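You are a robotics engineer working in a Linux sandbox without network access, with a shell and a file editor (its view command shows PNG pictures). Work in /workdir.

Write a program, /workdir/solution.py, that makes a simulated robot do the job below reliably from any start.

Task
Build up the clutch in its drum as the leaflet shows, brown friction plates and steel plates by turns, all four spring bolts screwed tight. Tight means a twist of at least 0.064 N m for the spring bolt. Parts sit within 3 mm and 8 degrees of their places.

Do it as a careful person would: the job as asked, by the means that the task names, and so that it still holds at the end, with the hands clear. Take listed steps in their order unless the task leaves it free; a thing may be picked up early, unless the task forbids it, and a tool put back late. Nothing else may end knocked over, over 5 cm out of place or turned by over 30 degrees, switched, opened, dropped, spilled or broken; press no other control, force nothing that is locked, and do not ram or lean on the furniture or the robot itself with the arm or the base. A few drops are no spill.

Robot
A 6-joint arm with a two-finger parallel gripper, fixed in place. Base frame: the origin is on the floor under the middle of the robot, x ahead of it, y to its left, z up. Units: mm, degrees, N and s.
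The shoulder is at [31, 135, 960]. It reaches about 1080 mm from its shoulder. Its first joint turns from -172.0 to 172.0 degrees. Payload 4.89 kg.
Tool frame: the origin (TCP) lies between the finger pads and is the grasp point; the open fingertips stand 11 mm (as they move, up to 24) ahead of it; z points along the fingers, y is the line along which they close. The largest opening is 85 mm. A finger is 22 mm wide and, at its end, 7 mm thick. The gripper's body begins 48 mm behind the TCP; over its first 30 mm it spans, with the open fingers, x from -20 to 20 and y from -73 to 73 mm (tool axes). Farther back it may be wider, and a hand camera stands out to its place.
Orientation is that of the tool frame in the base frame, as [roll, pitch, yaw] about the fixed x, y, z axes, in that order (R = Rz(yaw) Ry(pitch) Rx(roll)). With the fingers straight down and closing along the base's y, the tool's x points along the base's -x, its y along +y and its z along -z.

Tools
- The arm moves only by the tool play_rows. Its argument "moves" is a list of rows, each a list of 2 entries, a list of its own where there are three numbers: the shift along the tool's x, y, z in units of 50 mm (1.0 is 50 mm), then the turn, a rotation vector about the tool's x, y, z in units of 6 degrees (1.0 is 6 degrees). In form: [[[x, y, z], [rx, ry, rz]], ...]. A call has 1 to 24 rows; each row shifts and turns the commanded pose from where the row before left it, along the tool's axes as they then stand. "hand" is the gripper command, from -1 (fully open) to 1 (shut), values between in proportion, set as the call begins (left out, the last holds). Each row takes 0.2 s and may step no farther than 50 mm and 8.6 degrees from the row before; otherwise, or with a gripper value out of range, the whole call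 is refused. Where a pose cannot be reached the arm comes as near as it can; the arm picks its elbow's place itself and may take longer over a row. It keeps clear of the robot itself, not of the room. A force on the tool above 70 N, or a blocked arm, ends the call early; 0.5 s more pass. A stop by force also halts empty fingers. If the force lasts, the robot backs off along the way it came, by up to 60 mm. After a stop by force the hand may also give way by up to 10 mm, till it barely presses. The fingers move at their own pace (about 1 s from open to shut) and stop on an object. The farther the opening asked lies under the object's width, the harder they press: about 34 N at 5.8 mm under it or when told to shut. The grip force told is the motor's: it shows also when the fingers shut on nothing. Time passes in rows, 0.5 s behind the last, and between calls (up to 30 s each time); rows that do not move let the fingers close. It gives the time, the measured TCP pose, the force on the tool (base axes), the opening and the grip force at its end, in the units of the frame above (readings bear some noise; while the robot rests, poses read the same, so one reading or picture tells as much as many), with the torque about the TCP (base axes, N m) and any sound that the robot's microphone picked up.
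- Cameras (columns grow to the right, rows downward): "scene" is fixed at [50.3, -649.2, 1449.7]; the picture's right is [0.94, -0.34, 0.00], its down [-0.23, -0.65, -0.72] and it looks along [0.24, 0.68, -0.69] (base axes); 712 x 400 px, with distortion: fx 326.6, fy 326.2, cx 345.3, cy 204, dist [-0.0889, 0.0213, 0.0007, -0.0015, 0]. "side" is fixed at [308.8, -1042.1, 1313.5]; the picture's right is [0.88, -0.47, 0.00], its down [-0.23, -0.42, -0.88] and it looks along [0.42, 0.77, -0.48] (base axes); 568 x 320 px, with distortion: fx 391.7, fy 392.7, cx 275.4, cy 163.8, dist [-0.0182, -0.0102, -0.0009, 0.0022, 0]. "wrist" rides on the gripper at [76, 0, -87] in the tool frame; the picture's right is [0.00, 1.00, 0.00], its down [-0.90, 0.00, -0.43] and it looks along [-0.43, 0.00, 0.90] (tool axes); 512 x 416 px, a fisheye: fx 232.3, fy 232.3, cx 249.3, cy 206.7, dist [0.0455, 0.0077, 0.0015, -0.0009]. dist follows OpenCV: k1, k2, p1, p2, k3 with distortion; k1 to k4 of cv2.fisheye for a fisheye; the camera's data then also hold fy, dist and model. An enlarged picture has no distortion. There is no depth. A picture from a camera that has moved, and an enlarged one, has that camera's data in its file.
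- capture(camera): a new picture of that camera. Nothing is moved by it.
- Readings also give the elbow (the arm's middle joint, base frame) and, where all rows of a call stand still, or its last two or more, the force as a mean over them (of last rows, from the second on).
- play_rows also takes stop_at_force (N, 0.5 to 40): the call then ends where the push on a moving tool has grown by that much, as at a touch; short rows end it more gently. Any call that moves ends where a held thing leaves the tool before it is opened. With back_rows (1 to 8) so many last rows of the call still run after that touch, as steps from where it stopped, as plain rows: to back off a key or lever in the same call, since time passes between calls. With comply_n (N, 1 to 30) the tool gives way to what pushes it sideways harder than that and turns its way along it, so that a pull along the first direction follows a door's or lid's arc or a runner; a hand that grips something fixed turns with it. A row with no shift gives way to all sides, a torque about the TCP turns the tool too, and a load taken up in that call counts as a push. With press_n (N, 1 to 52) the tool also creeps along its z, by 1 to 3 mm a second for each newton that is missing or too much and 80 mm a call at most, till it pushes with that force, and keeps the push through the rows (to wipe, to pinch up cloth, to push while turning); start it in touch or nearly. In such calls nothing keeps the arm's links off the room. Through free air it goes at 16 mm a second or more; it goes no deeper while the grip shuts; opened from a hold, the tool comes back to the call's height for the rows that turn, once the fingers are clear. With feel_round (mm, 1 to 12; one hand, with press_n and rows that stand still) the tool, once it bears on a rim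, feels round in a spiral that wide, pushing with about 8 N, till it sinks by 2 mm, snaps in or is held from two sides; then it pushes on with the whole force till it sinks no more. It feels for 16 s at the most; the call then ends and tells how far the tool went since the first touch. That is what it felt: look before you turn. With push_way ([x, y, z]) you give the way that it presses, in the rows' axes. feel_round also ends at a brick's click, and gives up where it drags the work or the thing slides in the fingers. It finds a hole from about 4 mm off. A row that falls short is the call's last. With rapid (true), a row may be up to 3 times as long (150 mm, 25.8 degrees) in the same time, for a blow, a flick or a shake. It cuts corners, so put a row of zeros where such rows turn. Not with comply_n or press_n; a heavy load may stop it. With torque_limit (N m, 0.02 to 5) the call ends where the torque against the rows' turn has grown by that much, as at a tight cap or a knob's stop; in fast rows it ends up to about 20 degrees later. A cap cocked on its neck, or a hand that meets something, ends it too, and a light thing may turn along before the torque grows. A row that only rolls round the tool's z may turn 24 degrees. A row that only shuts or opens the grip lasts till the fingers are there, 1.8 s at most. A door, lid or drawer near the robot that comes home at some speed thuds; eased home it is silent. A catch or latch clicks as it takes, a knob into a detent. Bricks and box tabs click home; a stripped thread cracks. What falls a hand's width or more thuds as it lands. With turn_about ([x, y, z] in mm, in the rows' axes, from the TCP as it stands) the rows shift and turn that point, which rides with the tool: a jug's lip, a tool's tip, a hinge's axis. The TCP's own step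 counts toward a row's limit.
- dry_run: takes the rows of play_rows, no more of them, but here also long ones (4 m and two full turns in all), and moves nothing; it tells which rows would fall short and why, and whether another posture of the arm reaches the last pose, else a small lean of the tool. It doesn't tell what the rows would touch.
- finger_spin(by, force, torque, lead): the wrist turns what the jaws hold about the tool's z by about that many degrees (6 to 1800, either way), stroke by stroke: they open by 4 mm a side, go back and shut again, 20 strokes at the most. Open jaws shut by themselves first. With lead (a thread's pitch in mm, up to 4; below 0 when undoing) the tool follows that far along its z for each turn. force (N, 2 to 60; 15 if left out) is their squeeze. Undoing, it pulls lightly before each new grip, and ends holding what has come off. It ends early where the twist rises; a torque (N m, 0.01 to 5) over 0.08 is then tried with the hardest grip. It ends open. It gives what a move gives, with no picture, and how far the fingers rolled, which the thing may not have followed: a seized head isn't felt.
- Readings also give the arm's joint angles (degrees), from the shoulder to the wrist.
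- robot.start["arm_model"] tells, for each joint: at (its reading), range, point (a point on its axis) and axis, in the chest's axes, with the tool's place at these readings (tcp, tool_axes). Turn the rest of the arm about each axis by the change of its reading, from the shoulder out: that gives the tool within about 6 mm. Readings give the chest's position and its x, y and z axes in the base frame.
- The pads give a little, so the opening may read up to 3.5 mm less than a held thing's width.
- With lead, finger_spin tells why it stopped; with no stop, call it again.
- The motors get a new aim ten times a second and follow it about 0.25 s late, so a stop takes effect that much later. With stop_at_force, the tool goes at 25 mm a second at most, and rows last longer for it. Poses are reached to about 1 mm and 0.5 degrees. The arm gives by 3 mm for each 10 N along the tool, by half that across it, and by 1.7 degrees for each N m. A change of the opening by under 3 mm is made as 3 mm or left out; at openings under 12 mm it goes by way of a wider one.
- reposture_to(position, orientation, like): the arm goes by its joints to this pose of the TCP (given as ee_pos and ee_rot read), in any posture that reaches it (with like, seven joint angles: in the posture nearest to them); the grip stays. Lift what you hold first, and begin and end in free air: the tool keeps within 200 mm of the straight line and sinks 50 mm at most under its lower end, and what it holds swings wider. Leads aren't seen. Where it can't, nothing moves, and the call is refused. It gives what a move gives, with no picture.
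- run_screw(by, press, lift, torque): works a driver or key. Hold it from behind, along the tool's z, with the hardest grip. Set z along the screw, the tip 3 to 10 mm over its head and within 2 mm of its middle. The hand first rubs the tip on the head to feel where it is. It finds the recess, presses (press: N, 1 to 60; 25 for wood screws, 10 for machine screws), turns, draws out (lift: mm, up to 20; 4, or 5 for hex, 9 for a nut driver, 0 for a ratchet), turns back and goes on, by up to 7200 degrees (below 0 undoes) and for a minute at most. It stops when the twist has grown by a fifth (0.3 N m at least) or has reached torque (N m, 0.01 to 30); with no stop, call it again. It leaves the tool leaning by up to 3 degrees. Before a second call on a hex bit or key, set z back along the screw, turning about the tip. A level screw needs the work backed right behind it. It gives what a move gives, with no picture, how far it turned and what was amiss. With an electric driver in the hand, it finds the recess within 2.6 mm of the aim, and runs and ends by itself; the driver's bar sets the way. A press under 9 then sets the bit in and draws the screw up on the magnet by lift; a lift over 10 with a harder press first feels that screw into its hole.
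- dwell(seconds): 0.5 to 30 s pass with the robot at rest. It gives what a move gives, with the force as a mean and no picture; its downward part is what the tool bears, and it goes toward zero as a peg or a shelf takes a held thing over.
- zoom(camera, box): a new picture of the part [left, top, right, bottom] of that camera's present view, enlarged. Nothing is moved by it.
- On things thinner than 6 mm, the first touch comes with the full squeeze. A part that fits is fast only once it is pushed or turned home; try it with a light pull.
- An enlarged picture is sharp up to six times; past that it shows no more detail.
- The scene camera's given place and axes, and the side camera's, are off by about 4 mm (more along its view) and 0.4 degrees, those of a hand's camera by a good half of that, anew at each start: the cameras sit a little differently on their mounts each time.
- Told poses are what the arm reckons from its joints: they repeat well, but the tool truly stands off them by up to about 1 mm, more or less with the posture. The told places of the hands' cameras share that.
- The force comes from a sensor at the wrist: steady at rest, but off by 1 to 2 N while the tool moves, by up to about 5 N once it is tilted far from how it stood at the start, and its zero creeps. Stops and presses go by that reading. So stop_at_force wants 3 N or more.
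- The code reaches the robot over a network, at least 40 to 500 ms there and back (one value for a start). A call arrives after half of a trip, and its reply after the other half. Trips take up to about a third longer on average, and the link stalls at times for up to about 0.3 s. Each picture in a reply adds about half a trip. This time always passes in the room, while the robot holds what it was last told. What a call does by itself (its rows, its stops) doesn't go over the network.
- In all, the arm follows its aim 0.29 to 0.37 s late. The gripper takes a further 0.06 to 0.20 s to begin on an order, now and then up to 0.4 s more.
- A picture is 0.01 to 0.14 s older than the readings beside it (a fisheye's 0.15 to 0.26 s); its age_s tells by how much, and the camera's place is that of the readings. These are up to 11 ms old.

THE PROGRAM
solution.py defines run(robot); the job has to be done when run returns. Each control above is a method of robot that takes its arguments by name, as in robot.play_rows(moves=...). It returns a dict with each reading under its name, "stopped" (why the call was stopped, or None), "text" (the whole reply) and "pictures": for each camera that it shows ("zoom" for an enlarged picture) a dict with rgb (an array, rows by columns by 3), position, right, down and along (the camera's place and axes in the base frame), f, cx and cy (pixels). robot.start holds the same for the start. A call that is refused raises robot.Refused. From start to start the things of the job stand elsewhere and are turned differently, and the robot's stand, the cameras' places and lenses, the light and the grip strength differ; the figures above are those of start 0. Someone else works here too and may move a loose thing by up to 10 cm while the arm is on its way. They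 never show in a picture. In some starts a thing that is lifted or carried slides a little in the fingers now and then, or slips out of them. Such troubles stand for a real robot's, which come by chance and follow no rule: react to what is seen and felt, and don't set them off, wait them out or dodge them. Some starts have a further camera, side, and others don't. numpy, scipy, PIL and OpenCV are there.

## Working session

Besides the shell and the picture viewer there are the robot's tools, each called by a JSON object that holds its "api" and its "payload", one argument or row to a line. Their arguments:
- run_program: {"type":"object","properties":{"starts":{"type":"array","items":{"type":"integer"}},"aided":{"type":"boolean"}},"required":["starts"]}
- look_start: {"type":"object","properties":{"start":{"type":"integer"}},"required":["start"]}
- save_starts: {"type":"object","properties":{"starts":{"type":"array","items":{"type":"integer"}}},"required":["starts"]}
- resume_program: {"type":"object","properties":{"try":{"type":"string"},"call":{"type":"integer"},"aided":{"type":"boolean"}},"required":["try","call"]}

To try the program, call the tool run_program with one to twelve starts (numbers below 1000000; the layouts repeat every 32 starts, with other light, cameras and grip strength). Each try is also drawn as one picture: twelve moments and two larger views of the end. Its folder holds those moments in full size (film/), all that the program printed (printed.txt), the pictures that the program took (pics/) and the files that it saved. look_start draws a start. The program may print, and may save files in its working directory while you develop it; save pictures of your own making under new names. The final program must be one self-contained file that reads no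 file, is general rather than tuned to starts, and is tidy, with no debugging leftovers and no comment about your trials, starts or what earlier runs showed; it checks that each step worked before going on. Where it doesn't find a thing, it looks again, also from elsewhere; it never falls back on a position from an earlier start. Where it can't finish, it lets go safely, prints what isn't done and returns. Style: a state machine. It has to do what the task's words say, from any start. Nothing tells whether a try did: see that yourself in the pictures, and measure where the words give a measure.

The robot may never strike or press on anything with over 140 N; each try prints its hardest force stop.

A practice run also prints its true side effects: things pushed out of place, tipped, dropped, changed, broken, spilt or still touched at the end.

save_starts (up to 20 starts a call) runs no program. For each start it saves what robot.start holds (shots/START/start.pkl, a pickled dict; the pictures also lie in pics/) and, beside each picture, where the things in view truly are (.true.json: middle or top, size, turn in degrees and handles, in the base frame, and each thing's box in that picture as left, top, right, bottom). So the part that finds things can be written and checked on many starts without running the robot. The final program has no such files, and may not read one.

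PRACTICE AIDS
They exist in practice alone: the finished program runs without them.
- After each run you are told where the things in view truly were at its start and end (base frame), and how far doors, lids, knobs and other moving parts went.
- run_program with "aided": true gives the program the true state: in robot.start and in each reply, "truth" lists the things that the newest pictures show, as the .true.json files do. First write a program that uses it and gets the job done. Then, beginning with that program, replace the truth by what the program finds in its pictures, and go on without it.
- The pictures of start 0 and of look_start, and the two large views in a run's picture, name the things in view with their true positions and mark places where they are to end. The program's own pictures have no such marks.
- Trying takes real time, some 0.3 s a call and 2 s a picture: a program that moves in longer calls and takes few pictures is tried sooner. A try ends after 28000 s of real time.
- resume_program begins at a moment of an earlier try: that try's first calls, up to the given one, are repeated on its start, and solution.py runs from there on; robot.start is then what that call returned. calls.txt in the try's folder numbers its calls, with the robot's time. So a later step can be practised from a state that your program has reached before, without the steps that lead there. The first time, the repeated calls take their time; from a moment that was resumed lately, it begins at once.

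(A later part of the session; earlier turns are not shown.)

```bash
cd /workdir; cat src/d_vision.py
```

```text
# ------------------------------------------------------------------- seeing

def camera_pose(picture):
    axes = Rotation.from_matrix(np.array([picture['right'], picture['down'], picture['along']]).T)
    return Pose(picture['position'], axes.as_matrix())


class Camera:
    """The wrist camera.  `error` is its true pose relative to the told one, `grey` its colour cast."""

    def __init__(self, arm):
        self.arm = arm
        picture = arm.robot.start['pictures']['wrist']
        self.lens = {key: picture[key] for key in ('f', 'cx', 'cy', 'dist')}
        self.size = np.array(picture['rgb'].shape[1::-1])
        self.mount = arm.pose.inv @ camera_pose(picture)
        self.error = Pose()
        self.grey = np.ones(3, np.float32)

    def look(self, centre, radius):
        """An enlarged picture that shows a ball round the centre."""
        middle = (self.arm.pose @ self.mount).inv(centre)
        rim = middle + arc(radius, 0, 16)[:, :3] @ swing(UP, unit(middle)).T
        off = np.arctan2(np.hypot(rim[:, 0], rim[:, 1]), rim[:, 2])
        off = off * (1 + sum(k * off ** (2 * i + 2) for i, k in enumerate(self.lens['dist'])))
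        pixels = unit(rim[:, :2]) * off[:, None] * self.lens['f'] + [self.lens['cx'], self.lens['cy']]
        low = np.clip(pixels.min(0), 0, self.size - 40)
        high = np.clip(pixels.max(0), low + 30, self.size)
        reply = self.arm.robot.zoom(camera='wrist', box=[int(v) for v in (*low, *high)])
        return View(reply['pictures']['zoom'], self, self.arm.opening, centre)

    def calibrate(self, drum, views):
        """Learns its error and colour cast from views of the empty drum; returns the drum's pose and how well it fits."""
        spread, points = [8, 8, 8, 2, 3, 3, 3, 0.4, 0.4, 0.4], DRUM.edges[::20, :3]
        singly = [identify(DRUM, drum(DRUM.middle), [view], [drum.R], 6, 10)[0] for view in views]
        pixels = np.array([view.pixels(pose(points)) for view, pose in zip(views, singly)])

        def model(x):
            return drum.varied([*x[:3], 0, 0, x[3]]), self.error.varied(x[4:])

        def residuals(x):
            pose, error = model(x)
            return ([view.pixels(pose(points), view.told @ error) for view in views] - pixels).ravel()
        drum, self.error = model(solve(residuals, np.zeros(len(spread)), spread, 8))
        x, share = adjust(DRUM, [visible_edges(DRUM, drum, view) for view in views], views, model, spread, 1.0)
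        drum, self.error = model(x)
        metal = drum(DRUM.skin[DRUM.skin[:, 2] > DRUM_FLOOR - 0.1][::10])
        colours = np.vstack([view.sample(view.image, view.pixels(metal))[view.shows(metal)] for view in views])
        colours = colours[(colours.max(1) < 240) & (colours.min(1) > 50)]
        self.grey = np.median(colours / colours.mean(1, keepdims=True), 0)
        return drum, share


class View:
    """One enlarged picture and the place that it was taken from."""

    def __init__(self, picture, camera, opening, centre):
        self.camera, self.centre = camera, np.array(centre, float)
        self.told = camera_pose(picture)
        self.tool = self.told @ camera.mount.inv
        self.hand = hand_shape(round(opening))
        self.f, self.middle = picture['f'], np.array([picture['cx'], picture['cy']])
        self.image = cv2.GaussianBlur(picture['rgb'].astype(np.float32), (0, 0), 0.8)
        self.frame = (cv2.blur(self.image.max(2), (9, 9)) > 6).astype(np.uint8)
        self.frame[:6] = self.frame[-6:] = self.frame[:, :6] = self.frame[:, -6:] = 0
        self.clear = self.without([(self.hand, self.tool)], self.frame, 3)
        self.fields = {}

    @property
    def eye(self):
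        return self.told @ self.camera.error

    def pixels(self, points, eye=None):
        q = (eye or self.eye).inv(points)
        return self.f * q[..., :2] / np.maximum(q[..., 2:], 8.0) + self.middle

    def on_plane(self, p, z):
        """Where the line of sight through a point meets a level plane."""
        sight = p - self.eye.p
        return p + sight * (z - p[2]) / min(sight[2], -1.0)

    def grain(self, p):
        """Size of a pixel at a place."""
        return max(self.eye.inv(p)[2], 8.0) / self.f

    def without(self, things, mask, margin):
        """The mask with the pixels taken out that these things cover."""
        mask = mask.copy()
        for shape, pose in things:
            for lump in shape.lumps:
                outline = cv2.convexHull(self.pixels(pose(lump)).round().astype(np.int32))
                cv2.fillConvexPoly(mask, outline, 0)
        return cv2.erode(mask, np.ones((2 * margin + 1,) * 2, np.uint8))

    @staticmethod
    def sample(image, pixels, smooth=True):
        pixels = np.asarray(pixels, np.float32)
        flat = pixels.reshape(-1, pixels.shape[-2], 2)
        values = cv2.remap(image, flat, None, cv2.INTER_LINEAR if smooth else cv2.INTER_NEAREST)
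        return values.reshape(pixels.shape[:-1] + image.shape[2:])

    def shows(self, points):
        """Which points are in the picture and not behind the hand."""
        points = np.atleast_2d(points)
        pixels = self.pixels(points)
        shown = self.sample(self.clear, pixels, False) > 0
        close = ~shown & (self.sample(self.frame, pixels, False) > 0) & (self.tool.inv(points)[:, 2] < 45)
        if close.any():
            shown[close] = ~self.hand.hides(self.tool.inv(points[close]), self.tool.inv(self.eye.p))
        return shown

    def laid_on(self, places, image, mask):
        """An image and its mask as they fall on a grid of places."""
        pixels = self.pixels(places)
        blur = 0.45 * apart(places[0, 0], places[0, 1]) / self.grain(self.centre)
        image = cv2.GaussianBlur(image, (0, 0), blur) if blur > 0.6 else image
        return self.sample(image, pixels), self.sample(mask, pixels, False)

    def blue(self):
        """Bright where the springs' colour is, with the gaps between their coils filled."""
        image = self.image / self.camera.grey
        blue = 2.5 * np.minimum(cv2.GaussianBlur(image[..., 2] - image[..., 1], (0, 0), 0.7), 42)
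        size = 2 * int(1.4 / self.grain(self.centre)) + 3
        return cv2.morphologyEx(blue, cv2.MORPH_CLOSE, cv2.getStructuringElement(cv2.MORPH_ELLIPSE, (size, size)))

    def bronze(self):
        """Bright where the washer's colour is, in light and shade alike."""
        red, _, blue = np.moveaxis(self.image / self.camera.grey, 2, 0)
        return cv2.GaussianBlur(260 * (red - blue) / (red + blue + 16), (0, 0), 0.7)

    def image_for(self, shape):
        return self.blue if shape is SPRING else self.bronze if shape is WASHER else self.image

    def agreement(self, shape, places, directions, blur):
        """How well edges of the picture run along the given ones, from -1 to 1 for each."""
        key = (isinstance(shape, Sleeve) and shape, round(max(1.0, blur / self.grain(self.centre))))
        if key not in self.fields:
            self.fields[key] = edge_field(self.image_for(shape), self.frame, key[1])
        pixels = self.pixels(places)
        along = unit(self.pixels(places[:1] + directions) - pixels[:1])
        field = self.sample(self.fields[key], pixels)
        return -field[..., 0] * (along[..., 0] ** 2 - along[..., 1] ** 2) - field[..., 1] * 2 * along[..., 0] * along[..., 1]

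    def match(self, shape, edges, reach, eye=None):
        """For each edge point the picture's edge within reach: pixel, normal, found."""
        pixels = self.pixels(edges[:, :3], eye)
        along = unit(self.pixels(edges[:, :3] + 0.2 * edges[:, 3:6], eye) - pixels)
        normal = np.c_[along[:, 1], -along[:, 0]]
        offsets = np.arange(-reach - 1, reach + 1.01, 0.5)
        track = pixels[:, None] + normal[:, None] * offsets[:, None]
        before, middle, after = (np.atleast_3d(self.sample(self.image_for(shape), track + k * along[:, None]))
                                 for k in (-1.5, 0, 1.5))
        profile = (before + middle + after) / 3
        change = profile[:, 2:] - profile[:, :-2]
        slope = np.linalg.norm(change, axis=2)
        lengthwise = np.linalg.norm(after - before, axis=2)[:, 2:-2] / 3
        inner = slope[:, 1:-1]
        peaks = (inner >= slope[:, :-2]) & (inner >= slope[:, 2:]) & (inner > 4) & (lengthwise < 0.6 * inner)
        peaks &= edges[:, 6:] * change[:, 1:-1].sum(2) <= 0
        merit = peaks * np.sqrt(inner) * np.exp(-(offsets[2:-2] / reach) ** 2)
        rows, best = np.arange(len(edges)), merit.argmax(1)
        a, b, c = (slope[rows, best + k] for k in range(3))
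        offset = offsets[best + 2] + 0.25 * (a - c) / np.minimum(a - 2 * b + c, -1e-6)
        return pixels + normal * offset[:, None], normal, merit.max(1) > 0


def edge_field(image, mask, blur):
    """Edge direction (as a doubled angle) times a strength that levels off at 1."""
    image = cv2.GaussianBlur(image, (0, 0), blur)
    gx, gy = (np.atleast_3d(cv2.Sobel(image, -1, *order, scale=np.hypot(blur, 1) / 8)) for order in ((1, 0), (0, 1)))
    xx, yy, xy = (gx * gx).sum(2), (gy * gy).sum(2), (gx * gy).sum(2)
    half = 40 if image.ndim == 3 else 100
    return np.dstack([xx - yy, 2 * xy]) * (mask / (xx + yy + half))[..., None].astype(np.float32)


def tint_field(image, mask, tint):
    """The direction in which a tint grows, times a strength that levels off at 1."""
    amount = cv2.GaussianBlur(np.log(image + 10) @ np.float32(tint), (0, 0), 1.0)
    slope = np.dstack([cv2.Sobel(amount, -1, *order, scale=1 / 8) for order in ((1, 0), (0, 1))])
    return slope * (mask / np.sqrt((slope ** 2).sum(2) + 0.04 ** 2))[..., None].astype(np.float32)


def visible_edges(shape, pose, view, others=()):
    """A thing's edge points (own axes) that nothing hides; a spring's don't show against another spring either."""
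    edges = shape.seen_from(pose.inv(view.eye.p))
    points = pose(edges[:, :3])
    shown = view.shows(points)
    for other, place in others:
        beyond = (points - view.eye.p) * (shape is other is SPRING)
        shown &= ~other.hides(place.inv(points + beyond), place.inv(view.eye.p))
    return edges[shown]


def solve(residuals, x, spread, scale):
    """One robust Gauss-Newton step; x is expected to lie within `spread` of zero."""
    r = residuals(x)
    slopes = np.stack([(residuals(x + 1e-3 * e) - r) / 1e-3 for e in np.eye(len(x))], 1)
    prior, step = 1 / np.square(spread), np.zeros(len(x))
    for _ in range(6):
        weights = 1 / (1 + ((r + slopes @ step) / scale) ** 2) ** 2
        step = -np.linalg.solve(slopes.T @ (slopes * weights[:, None]) + np.diag(prior), slopes.T @ (weights * r) + prior * x)
    return x + step


def adjust(shape, edges, views, model, spread, slack):
    """Finds the numbers with which `model` lays the edges on the pictures.

    The model turns them into the thing's pose and the camera's error.  Returns
    the numbers and the share of the edge points that were found.
    """
    x = np.zeros(len(spread))
    seen = [(view, e, view.grain(model(x)[0](shape.middle))) for view, e in zip(views, edges) if len(e)]
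    fine = 0.5 if shape is SPRING else 0.25
    for length in [*np.geomspace(max(slack, 0.5), 0.5, 3 + int(slack > 1.5) + 2 * int(slack > 3)), 0.5]:
        pose, error = model(x)
        reaches = [max(2.0, max(length, 2 * fine) / grain) for _, _, grain in seen]
        matches = [view.match(shape, placed(e, pose), reach, view.told @ error) for (view, e, _), reach in zip(seen, reaches)]

        def residuals(x):
            pose, error = model(x)
            return np.concatenate([((view.pixels(pose(e[:, :3]), view.told @ error) - pixels) * normal).sum(1)[found] / max(1, fine / grain)
                                   for (view, e, grain), (pixels, normal, found) in zip(seen, matches)])
        x = solve(residuals, x, spread, max(0.7, np.mean(reaches) / 3))
    return x, float((abs(residuals(x)) < 1.0).sum() / sum(len(e) for e in edges))


def fit(shape, guess, views, spread, slack=2.0, others=(), axes=None):
    """Fits a thing's pose; returns it with the share of its visible edges that were found.

    `spread` tells how far it may be shifted and turned from the guess, in its own axes or the given ones.
    """
    edges = [visible_edges(shape, guess, view, others) for view in views]
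    if sum(len(e) for e in edges) < max(12, 0.1 * len(shape.edges)):
        return guess, 0.0
    middle = Pose(guess(shape.middle), guess.R if axes is None else axes)
    from_middle = middle.inv @ guess

    def model(x):
        return middle.varied(x) @ from_middle, views[0].camera.error
    x, share = adjust(shape, edges, views, model, spread, slack)
    return model(x)[0], share


def search(shape, turns, places, views, blur, others=()):
    """For each orientation the place of the thing's middle that suits the pictures best; the best pose first."""
    centre, found = places.mean(0), []
    for R in turns:
        pose = Pose(centre - R @ shape.middle, R)
        scores, count = np.zeros(len(places)), 10
        for view in views:
            edges = placed(visible_edges(shape, pose, view, others), pose)
            if len(edges):
                scores += view.agreement(shape, edges[:, :3] + (places - centre)[:, None], edges[:, 3:6], blur).sum(1)
                count += len(edges)
        found.append((scores.max() / count, pose.shifted(places[scores.argmax()] - centre)))
    return sorted(found, key=lambda item: -item[0])


def sightings(shape, views, centre, half, yaws, count):
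    """Where a thing's outline shows best, with its underside on the level of the centre: (score, pose)."""
    outline, lift = shape.outline, UP * shape.outline[0, 2]
    radius = np.linalg.norm(outline[:, :2], axis=1).max()
    grain = float(np.clip(radius / 28, 1.2, 3.0))
    places = centre + lift + grid(half + radius, grain)
    field, cover = 0, 0
    for view in views:
        image, clear = view.laid_on(places, view.image, view.clear)
        clear = cv2.erode(clear, np.ones((5, 5), np.uint8))
        field = field + (tint_field(image, clear, shape.tint) if shape.tint else edge_field(image, clear, 1.0))
        cover = cover + clear
    field = field / np.maximum(cover, 1)[..., None].astype(np.float32)
    size, scores = int(radius / grain) + 2, []
    for yaw in yaws:
        edges = placed(outline, level((0, 0, 0), yaw))
        columns, rows = (edges[:, :2] / grain + size).round().astype(int).T
        x, y = edges[:, 3], edges[:, 4]
        weights = np.c_[-y, x] if shape.tint else np.c_[y * y - x * x, -2 * x * y]
        kernel = np.zeros((2 * size + 1, 2 * size + 1, 2), np.float32)
        np.add.at(kernel, (rows, columns), weights / len(edges))
        scores.append(sum(cv2.filter2D(field[..., i], -1, kernel[..., i], borderType=cv2.BORDER_CONSTANT) for i in (0, 1)))
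    score, turned, found = np.max(scores, 0), np.argmax(scores, 0), []
    while len(found) < count and score.max() > 0.15:
        row, column = np.unravel_index(score.argmax(), score.shape)
        found.append((float(score.max()), level(places[row, column] - lift, yaws[turned[row, column]])))
        cv2.circle(score, (int(column), int(row)), int(0.3 * radius / grain), 0, -1)
    return found


def resting_turns(shape):
    """The orientations in which a thing is looked for."""
    spins = np.arange(0, shape.period, min(15.0, 220 / shape.radius)) if shape.period > 1 else [0]
    turns = []
    for tilt in shape.tilts:
        if tilt == 0:
            turns += [about_z(spin) for spin in spins]
        else:
            turns += [about_z(way) @ turn([0, tilt, 0]) @ about_z(spin) for way in range(0, 360, 20) for spin in spins[::2]]
    return turns


def best_fit(shape, turns, places, views, step, spread, others=(), axes=None):
    """Searches and fits; a fit that rests on a small part of the thing's edges counts for less."""
    fits = []
    for _, pose in search(shape, turns, places, views, 0.6 * step, others)[:3]:
        pose, share = fit(shape, pose, views, spread, 1.5 * step, others, axes)
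        seen = max(len(visible_edges(shape, pose, view, others)) / len(shape.seen_from(pose.inv(view.eye.p))) for view in views)
        fits.append((pose, share * min(1.0, seen / 0.4)))
    return max(fits, key=lambda found: found[1])


def identify(shape, spot, views, turns, wide, deep, others=()):
    """The best fit of a thing whose middle is `wide` across and `deep` along the first view's sight of a spot."""
    step = float(np.clip(wide / 3, 1.0, 2.0))
    heights = spot[2] + grid(deep, 2.5 * step)[0, :, 0]
    places = np.vstack([views[0].on_plane(spot, z) + grid(wide, step).reshape(-1, 3) for z in heights])
    spread = [4, 4, 6, 15, 15, 15] if shape.radius < 17 else [4, 4, 6, 5, 5, 5]
    return best_fit(shape, turns, places, views, step, spread, others)
```

```bash
cd /workdir; cat src/e_bench.py src/f_grips.py
```

```text
# ---------------------------------------------------------------- the bench

FOUND = {DRUM: 0.55, KIT: 0.45, RACK: 0.45, HUB: 0.5, PRESSURE: 0.58, FRICTION: 0.45, STEEL: 0.55,
         WASHER: 0.6, SPRING: 0.55, BOLT: 0.5}
SMALL = (WASHER, SPRING, BOLT)


class Thing:
    def __init__(self, shape, pose):
        self.shape, self.pose = shape, pose

    def __iter__(self):
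        return iter((self.shape, self.pose))

    @property
    def middle(self):
        return self.pose(self.shape.middle)

    @property
    def heights(self):
        return self.pose(self.shape.corners)[:, 2]


def blobs(mask, places, least, most):
    """Middles of the patches of a mask whose area lies in a range, the largest first."""
    count, _, stats, middles = cv2.connectedComponentsWithStats(mask)
    areas = stats[:, cv2.CC_STAT_AREA] * apart(places[0, 0], places[0, 1]) ** 2
    return [places[int(middles[i, 1]), int(middles[i, 0])] for i in np.argsort(-areas) if i and least < areas[i] < most]


def morphed(image, kind, size):
    return cv2.morphologyEx(image, kind, np.ones((size, size), np.uint8))


class Bench:
    """What is known of the things on the bench, and how they are found in pictures."""

    def __init__(self, drum):
        self.drum = drum
        self.fixed = [drum, Thing(BASE, drum.pose)]
        self.loose, self.fitted = [], []
        self.keep_out = Thing(KEEP_OUT, drum.pose @ Pose((150, 0, 0)))

    @property
    def top(self):
        return self.drum.pose.p[2]

    @property
    def things(self):
        return self.fixed + self.loose + self.fitted

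    def near(self, p, distance, but=None):
        return [thing for thing in self.things if thing is not but and apart(thing.middle, p) < distance + thing.shape.radius]

    def known(self, shape):
        return [thing for thing in self.things if thing.shape is shape]

    def missing(self, shape):
        return {KIT: 1, RACK: 2}.get(shape, ORDER.count(shape)) - len(self.known(shape))

    def in_front(self, p, but=None):
        """The things that may hide something at a place."""
        return [thing for thing in self.near(p, 75, but) if thing.shape not in (RACK, BASE)]

    def lying_on(self, part):
        """The loose things that would be lifted along with a flat part."""
        if part.shape in (SPRING, BOLT):
            return []
        radii = np.hypot(*part.shape.corners[:, :2].T)
        inner = radii.min() if part.shape in (WASHER, FRICTION, STEEL) else 0
        found = []
        for thing in self.loose:
            points = (part.pose.inv @ thing.pose)(thing.shape.skin)
            radius = np.hypot(*points[:, :2].T)
            over = points[(radius > inner + 1) & (radius < radii.max() - 2.5), 2]
            if thing is not part and len(over) > 5 and over.mean() > part.shape.outline[0, 2]:
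                found.append(thing)
        return found

    def spots(self, shape, views, centre, half):
        """Rough middles of what may be a thing of this shape, each with the views to judge it by and its turns."""
        if shape.outline is None:
            return [(spot, [view] + [v for v in views if v is not view], resting_turns(shape))
                    for view in views for spot in self.patches(shape, view, centre, half)]
        board = shape in (KIT, RACK)
        yaws = np.arange(0, 90, 200 / shape.radius) if board else [0]
        levels = [0] if board else [RAIL_TOP, 3] + [DRUM_TOP] * (apart(centre, self.drum.middle) < half + 60)
        found = [sighting for z in levels for sighting in sightings(shape, views, at_height(centre, self.top + z), half, yaws, 10)]
        found.sort(key=lambda sighting: -sighting[0])
        return [(pose(shape.middle), views,
                 [about_z(pose.yaw + yaw) for yaw in range(0, shape.period, 90)] if board else resting_turns(shape))
                for score, pose in found if score > 0.25]

    def patches(self, shape, view, centre, half):
        """Blue patches for springs, patches of bright metal for bolts, that no known part accounts for."""
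        places = at_height(centre, self.top + 20) + grid(half, 1.0)
        accounted = [SPRING] if shape is SPRING else [DRUM] + ORDER
        mask = view.without([thing for thing in self.near(centre, 1.5 * half) if thing.shape in accounted], view.clear, 2)
        image, mask = view.laid_on(places, view.image / view.camera.grey, mask)
        if shape is SPRING:
            blue = image[..., 2] - image[..., 1] > 0.22 * (image[..., 2] + 12)
            return blobs(morphed(blue * mask, cv2.MORPH_CLOSE, 5), places, 60, 2000)
        white = image.min(2)
        surround = morphed(morphed(cv2.medianBlur(white, 5), cv2.MORPH_CLOSE, 9), cv2.MORPH_OPEN, 31)
        metal = (white > 1.2 * surround + 8) & (white > 0.8 * image.max(2))
        return blobs(morphed(metal * mask, cv2.MORPH_CLOSE, 7), places, 20, 700)[:8]

    def taken(self, shape, p):
        """Whether a known thing is where the middle of a thing of this shape would be."""
        if shape in SMALL:
            return any(np.linalg.norm(thing.middle - p) < 13 for thing in self.things if thing.shape in SMALL)
        return any(np.linalg.norm((thing.middle - p) * [1, 1, 0.3]) < 10 for thing in self.things if thing.shape not in SMALL)

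    def discover(self, shape, views, centre, half):
        """Adds the things of this shape that the views show and that aren't known yet."""
        found, tried = [], []
        for spot, seen, turns in self.spots(shape, views, centre, half):
            if len(tried) >= 12 or sum(share > FOUND[shape] + 0.2 for share, _ in found) >= self.missing(shape):
                break
            if self.taken(shape, spot) or any(apart(spot, p) < 8 for p in tried + [thing.middle for _, thing in found]):
                continue
            rim = spot + arc(0.7 * shape.radius, 0, 12)[:, :3]
            seen = [view for view in seen if view.shows(rim).mean() > (0.8 if shape in SMALL + (KIT,) else 0.4)]
            if len(seen) < (2 if shape.outline is None else 1):
                continue
            if shape.outline is not None:
                seen.sort(key=lambda view: view.grain(spot) / view.shows(rim).mean() ** 2)
            tried.append(spot)
            wide, deep = (7, 18) if shape.outline is None else (5, 10)
            pose, share = identify(shape, spot, seen[:3], turns, wide, deep, self.in_front(spot))
            thing = Thing(shape, pose)
            log('identify', spot, thing, share, len(seen))
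            if share > FOUND[shape] and thing.heights.min() > self.top - 5:
                found.append((share, thing))
        for _, thing in sorted(found, key=lambda item: -item[0]):
            if self.missing(shape) > 0 and not self.taken(shape, thing.middle):
                (self.fixed if shape in (KIT, RACK) else self.loose).append(thing)

# -------------------------------------------------------------------- grips

class Grip:
    """The tool's pose in a part's axes and the openings that go with it.

    `closing` turns the closing line about the part's axis and `lean` tips the
    tool about that line.  The point `height` up the part's axis comes to lie
    `across` from the middle of the pads and `overlap` behind the fingertips.
    A grip that is `flush` takes a flat part off a bare top, which it touches.
    """

    def __init__(self, cost, closing, lean, height, across, overlap, width, room, hold, flush=False):
        self.cost, self.closing, self.width, self.hold, self.flush = cost, closing, width, hold, flush
        self.inside = hold > width
        self.entry = width - room if self.inside else width + room
        self.release = width - 3.5 if self.inside else width + 6
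        R = about_z(closing) @ turn([0, lean, 0]) @ HAND_DOWN
        self.tool = Pose(UP * height - R @ [across, 0, tip_lead(width) - overlap], R)

    def centred(self, pose):
        """A part's pose in the tool's axes once the fingers have brought it between them."""
        pinch = self.tool([0, 0, tip_lead(self.width) - 3])
        R = pose.R if self.width > 30 else swing(pose.R @ self.tool.R[:, 1], [0.0, 1.0, 0.0]) @ pose.R
        return Pose(pose(pinch) * [1, 0, 1] - R @ pinch, R)


def rim_grips(shape, closings, leans, width, hold):
    """Grips on the inner or outer rim of a flat ring, with the lowest corner of the fingers below its underside."""
    middle = shape.height / 2
    for closing, lean in itertools.product(closings, leans):
        sine, cosine = abs(np.sin(np.radians(lean))), np.cos(np.radians(lean))
        for cost, below, room in ((0, 2.5 + 2 * sine, 9), (2, 2.0, 5)):
            corner = min(11.0, (middle + below) / max(2 * sine, 1e-6))
            yield Grip(cost + abs(lean) / 5, closing, lean, middle, np.sign(lean) * (corner - 11),
                       (middle + below - corner * sine) / cosine, width, room, hold)
        if lean == 0:
            yield Grip(25, closing, 0, middle, 0, middle, width, 4, hold, flush=True)


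def shaft_grips(closings, leans, height, width, hold, overlaps, cost=0.0):
    """Grips on something upright or round, from any of the given sides."""
    for closing, lean, (extra, overlap) in itertools.product(closings, leans, overlaps):
        for across, room in itertools.product((0, -5, 5), (9, 5)):
            yield Grip(cost + extra + min(abs(lean), 60) / 5 + abs(across) / 3 + (9 - room) / 2, closing, lean, height, across, overlap, width, room, hold)


@functools.lru_cache(None)
def grips_for(shape, direct):
    """The grips on a part; with a direct one it can be put straight into the clutch."""
    def within(limit, step):
        return [lean * step for lean in range(-(limit // step), limit // step + 1)]
    every = range(0, 360, 10)
    if shape is WASHER:
        return list(rim_grips(shape, every, [0] if direct else within(24, 12), 38, 30))
    if shape is FRICTION:
        return list(rim_grips(shape, every, within(36 if direct else 44, 4), 73.3, 78))
    if shape is STEEL:
        return list(rim_grips(shape, range(0, 360, 30), within(40 if direct else 44, 2), 66.8, 72))
    if shape is HUB:
        return list(shaft_grips(range(45, 360, 90), [0] if direct else within(24, 8), 40, 63.6, 0, [(0, 12), (4, 4)]))
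    if shape is PRESSURE:
        grips = shaft_grips(range(0, 360, 90) if direct else every, [0] if direct else within(32, 4), 16, 20.8, 0, [(0, 8), (1, 5)])
        return [grip for grip in grips if not direct or abs(grip.tool.p[:2]).max() < 1]
    if shape is SPRING:
        leans = within(56, 8) if direct else [lean for lean in within(120, 15) if abs(lean) >= 60]
        grips = list(shaft_grips(every, leans, 15 if direct else 11, 19, 15, [(0, 5.5), (3, 3), (8, 1.5)]))
        if not direct:
            for closing, room in itertools.product(every, (9, 5)):
                for end in (-90, 90):
                    grip = Grip(14 + (9 - room) / 2, 0, 0, 0, 0, 4, SPRING_LENGTH, room, 18)
                    grip.tool = Pose(shape.middle, about_z(closing) @ turn([end, 0, 0])) @ grip.tool
                    grips.append(grip)
        return grips
    by_flange = list(shaft_grips(every, within(40, 8) if direct else within(120, 8), SHANK + 1.25, 21, 0, [(0, 4.5), (3, 3)], 8))
    if not direct:
        return by_flange
    by_head = [grip for closing in every
               for grip in shaft_grips([closing], within(12, 6), 20, HEAD_WIDTH, 0, [(0, 3.5 - 1), (3, 1.5)], abs(wrap(closing - 30, 60)) / 6)]
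    return by_head + by_flange


class Surroundings:
    """The things round a place, as the hand might run into them."""

    def __init__(self, arm, bench, p, but=None):
        self.arm, self.top = arm, bench.top
        points = np.vstack([thing.pose(thing.shape.skin) for thing in bench.near(p, 400, but) + [bench.keep_out]])
        self.tall = points[points[:, 2] > self.top + 22][::8]
        self.points = points[(np.hypot(*(points - p)[:, :2].T) < 190) & (points[:, 2] > self.top + 3)]

    def gap(self, shape, pose):
        """About how much room a thing would have."""
        corners = pose(shape.corners)
        near = ((self.points > corners.min(0) - 6) & (self.points < corners.max(0) + 6)).all(1)
        return min(corners[:, 2].min() - self.top, shape.gap(pose.inv(self.points[near])))

    def room(self, tool, *openings):
        """About how much room the hand would have, with a margin for the camera and the wrist."""
        wrist = np.array(self.arm.posture(tool)[2])
        least = min(np.linalg.norm(self.tall[:, None] - wrist, axis=2).min(), wrist[:, 2].min() - self.top - RAIL_TOP) - 70
        least = min(least, self.gap(CAMERA_HOUSING, tool) - 2)
        for opening in openings:
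            if least > 0:
                least = min(least, self.gap(hand_shape(round(opening)), tool))
        return least


def cheapest(options, room_of, least):
    """Of (cost, ...) options the cheapest, once a lack of room has been added to the cost."""
    best = (np.inf, None)
    for option in sorted(options, key=lambda option: option[0]):
        if option[0] >= best[0]:
            break
        room = room_of(option)
        if room >= least:
            best = min(best, (option[0] + 2.5 * max(0.0, 3.5 - room) ** 2, option), key=lambda item: item[0])
    return best


def posture_cost(arm, tool):
    """What speaks against a tool pose; infinite where the arm can't take it or lift from it."""
    lean = between(-tool.axis, UP)
    if lean > 58 or not arm.reaches(tool.raised(25)):
        return np.inf
    return (lean / 14) ** 2 + abs(arm.posture(tool)[1]) / 90


def plan_grip(arm, bench, part, direct, least=0.8):
    """The best grip on a part as it lies: (cost, grip), or (inf, None)."""
    surroundings = Surroundings(arm, bench, part.middle, but=part)
    upright = part.pose.inv.R @ UP
    options = []
    for grip in grips_for(part.shape, direct):
        if grip.tool.axis @ upright < -0.55:
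            tool = part.pose @ grip.tool
            turned_over = 0.2 * max(0, between(-grip.tool.axis, UP) - 86) if part.shape is BOLT else 0
            options.append((grip.cost + turned_over + posture_cost(arm, tool), grip, tool))

    def room_of(option):
        _, grip, tool = option
        return surroundings.room(tool.raised(3.5 * grip.flush), grip.entry, grip.width)
    cost, option = cheapest(options, room_of, least)
    return cost, option and option[1]


def plan_release(arm, surroundings, grip, in_hand, seats):
    """Of (cost, pose) seats for the held part the one that the hand gets to best: (cost, pose)."""
    options = [(cost + posture_cost(arm, seat @ in_hand.inv), seat) for cost, seat in seats]

    def room_of(option):
        return surroundings.room((option[1] @ in_hand.inv).raised(4 * (grip.inside or grip.width > 30)), grip.release, grip.width)
    cost, option = cheapest(options, room_of, 0.3)
    return cost, option and option[1]
```

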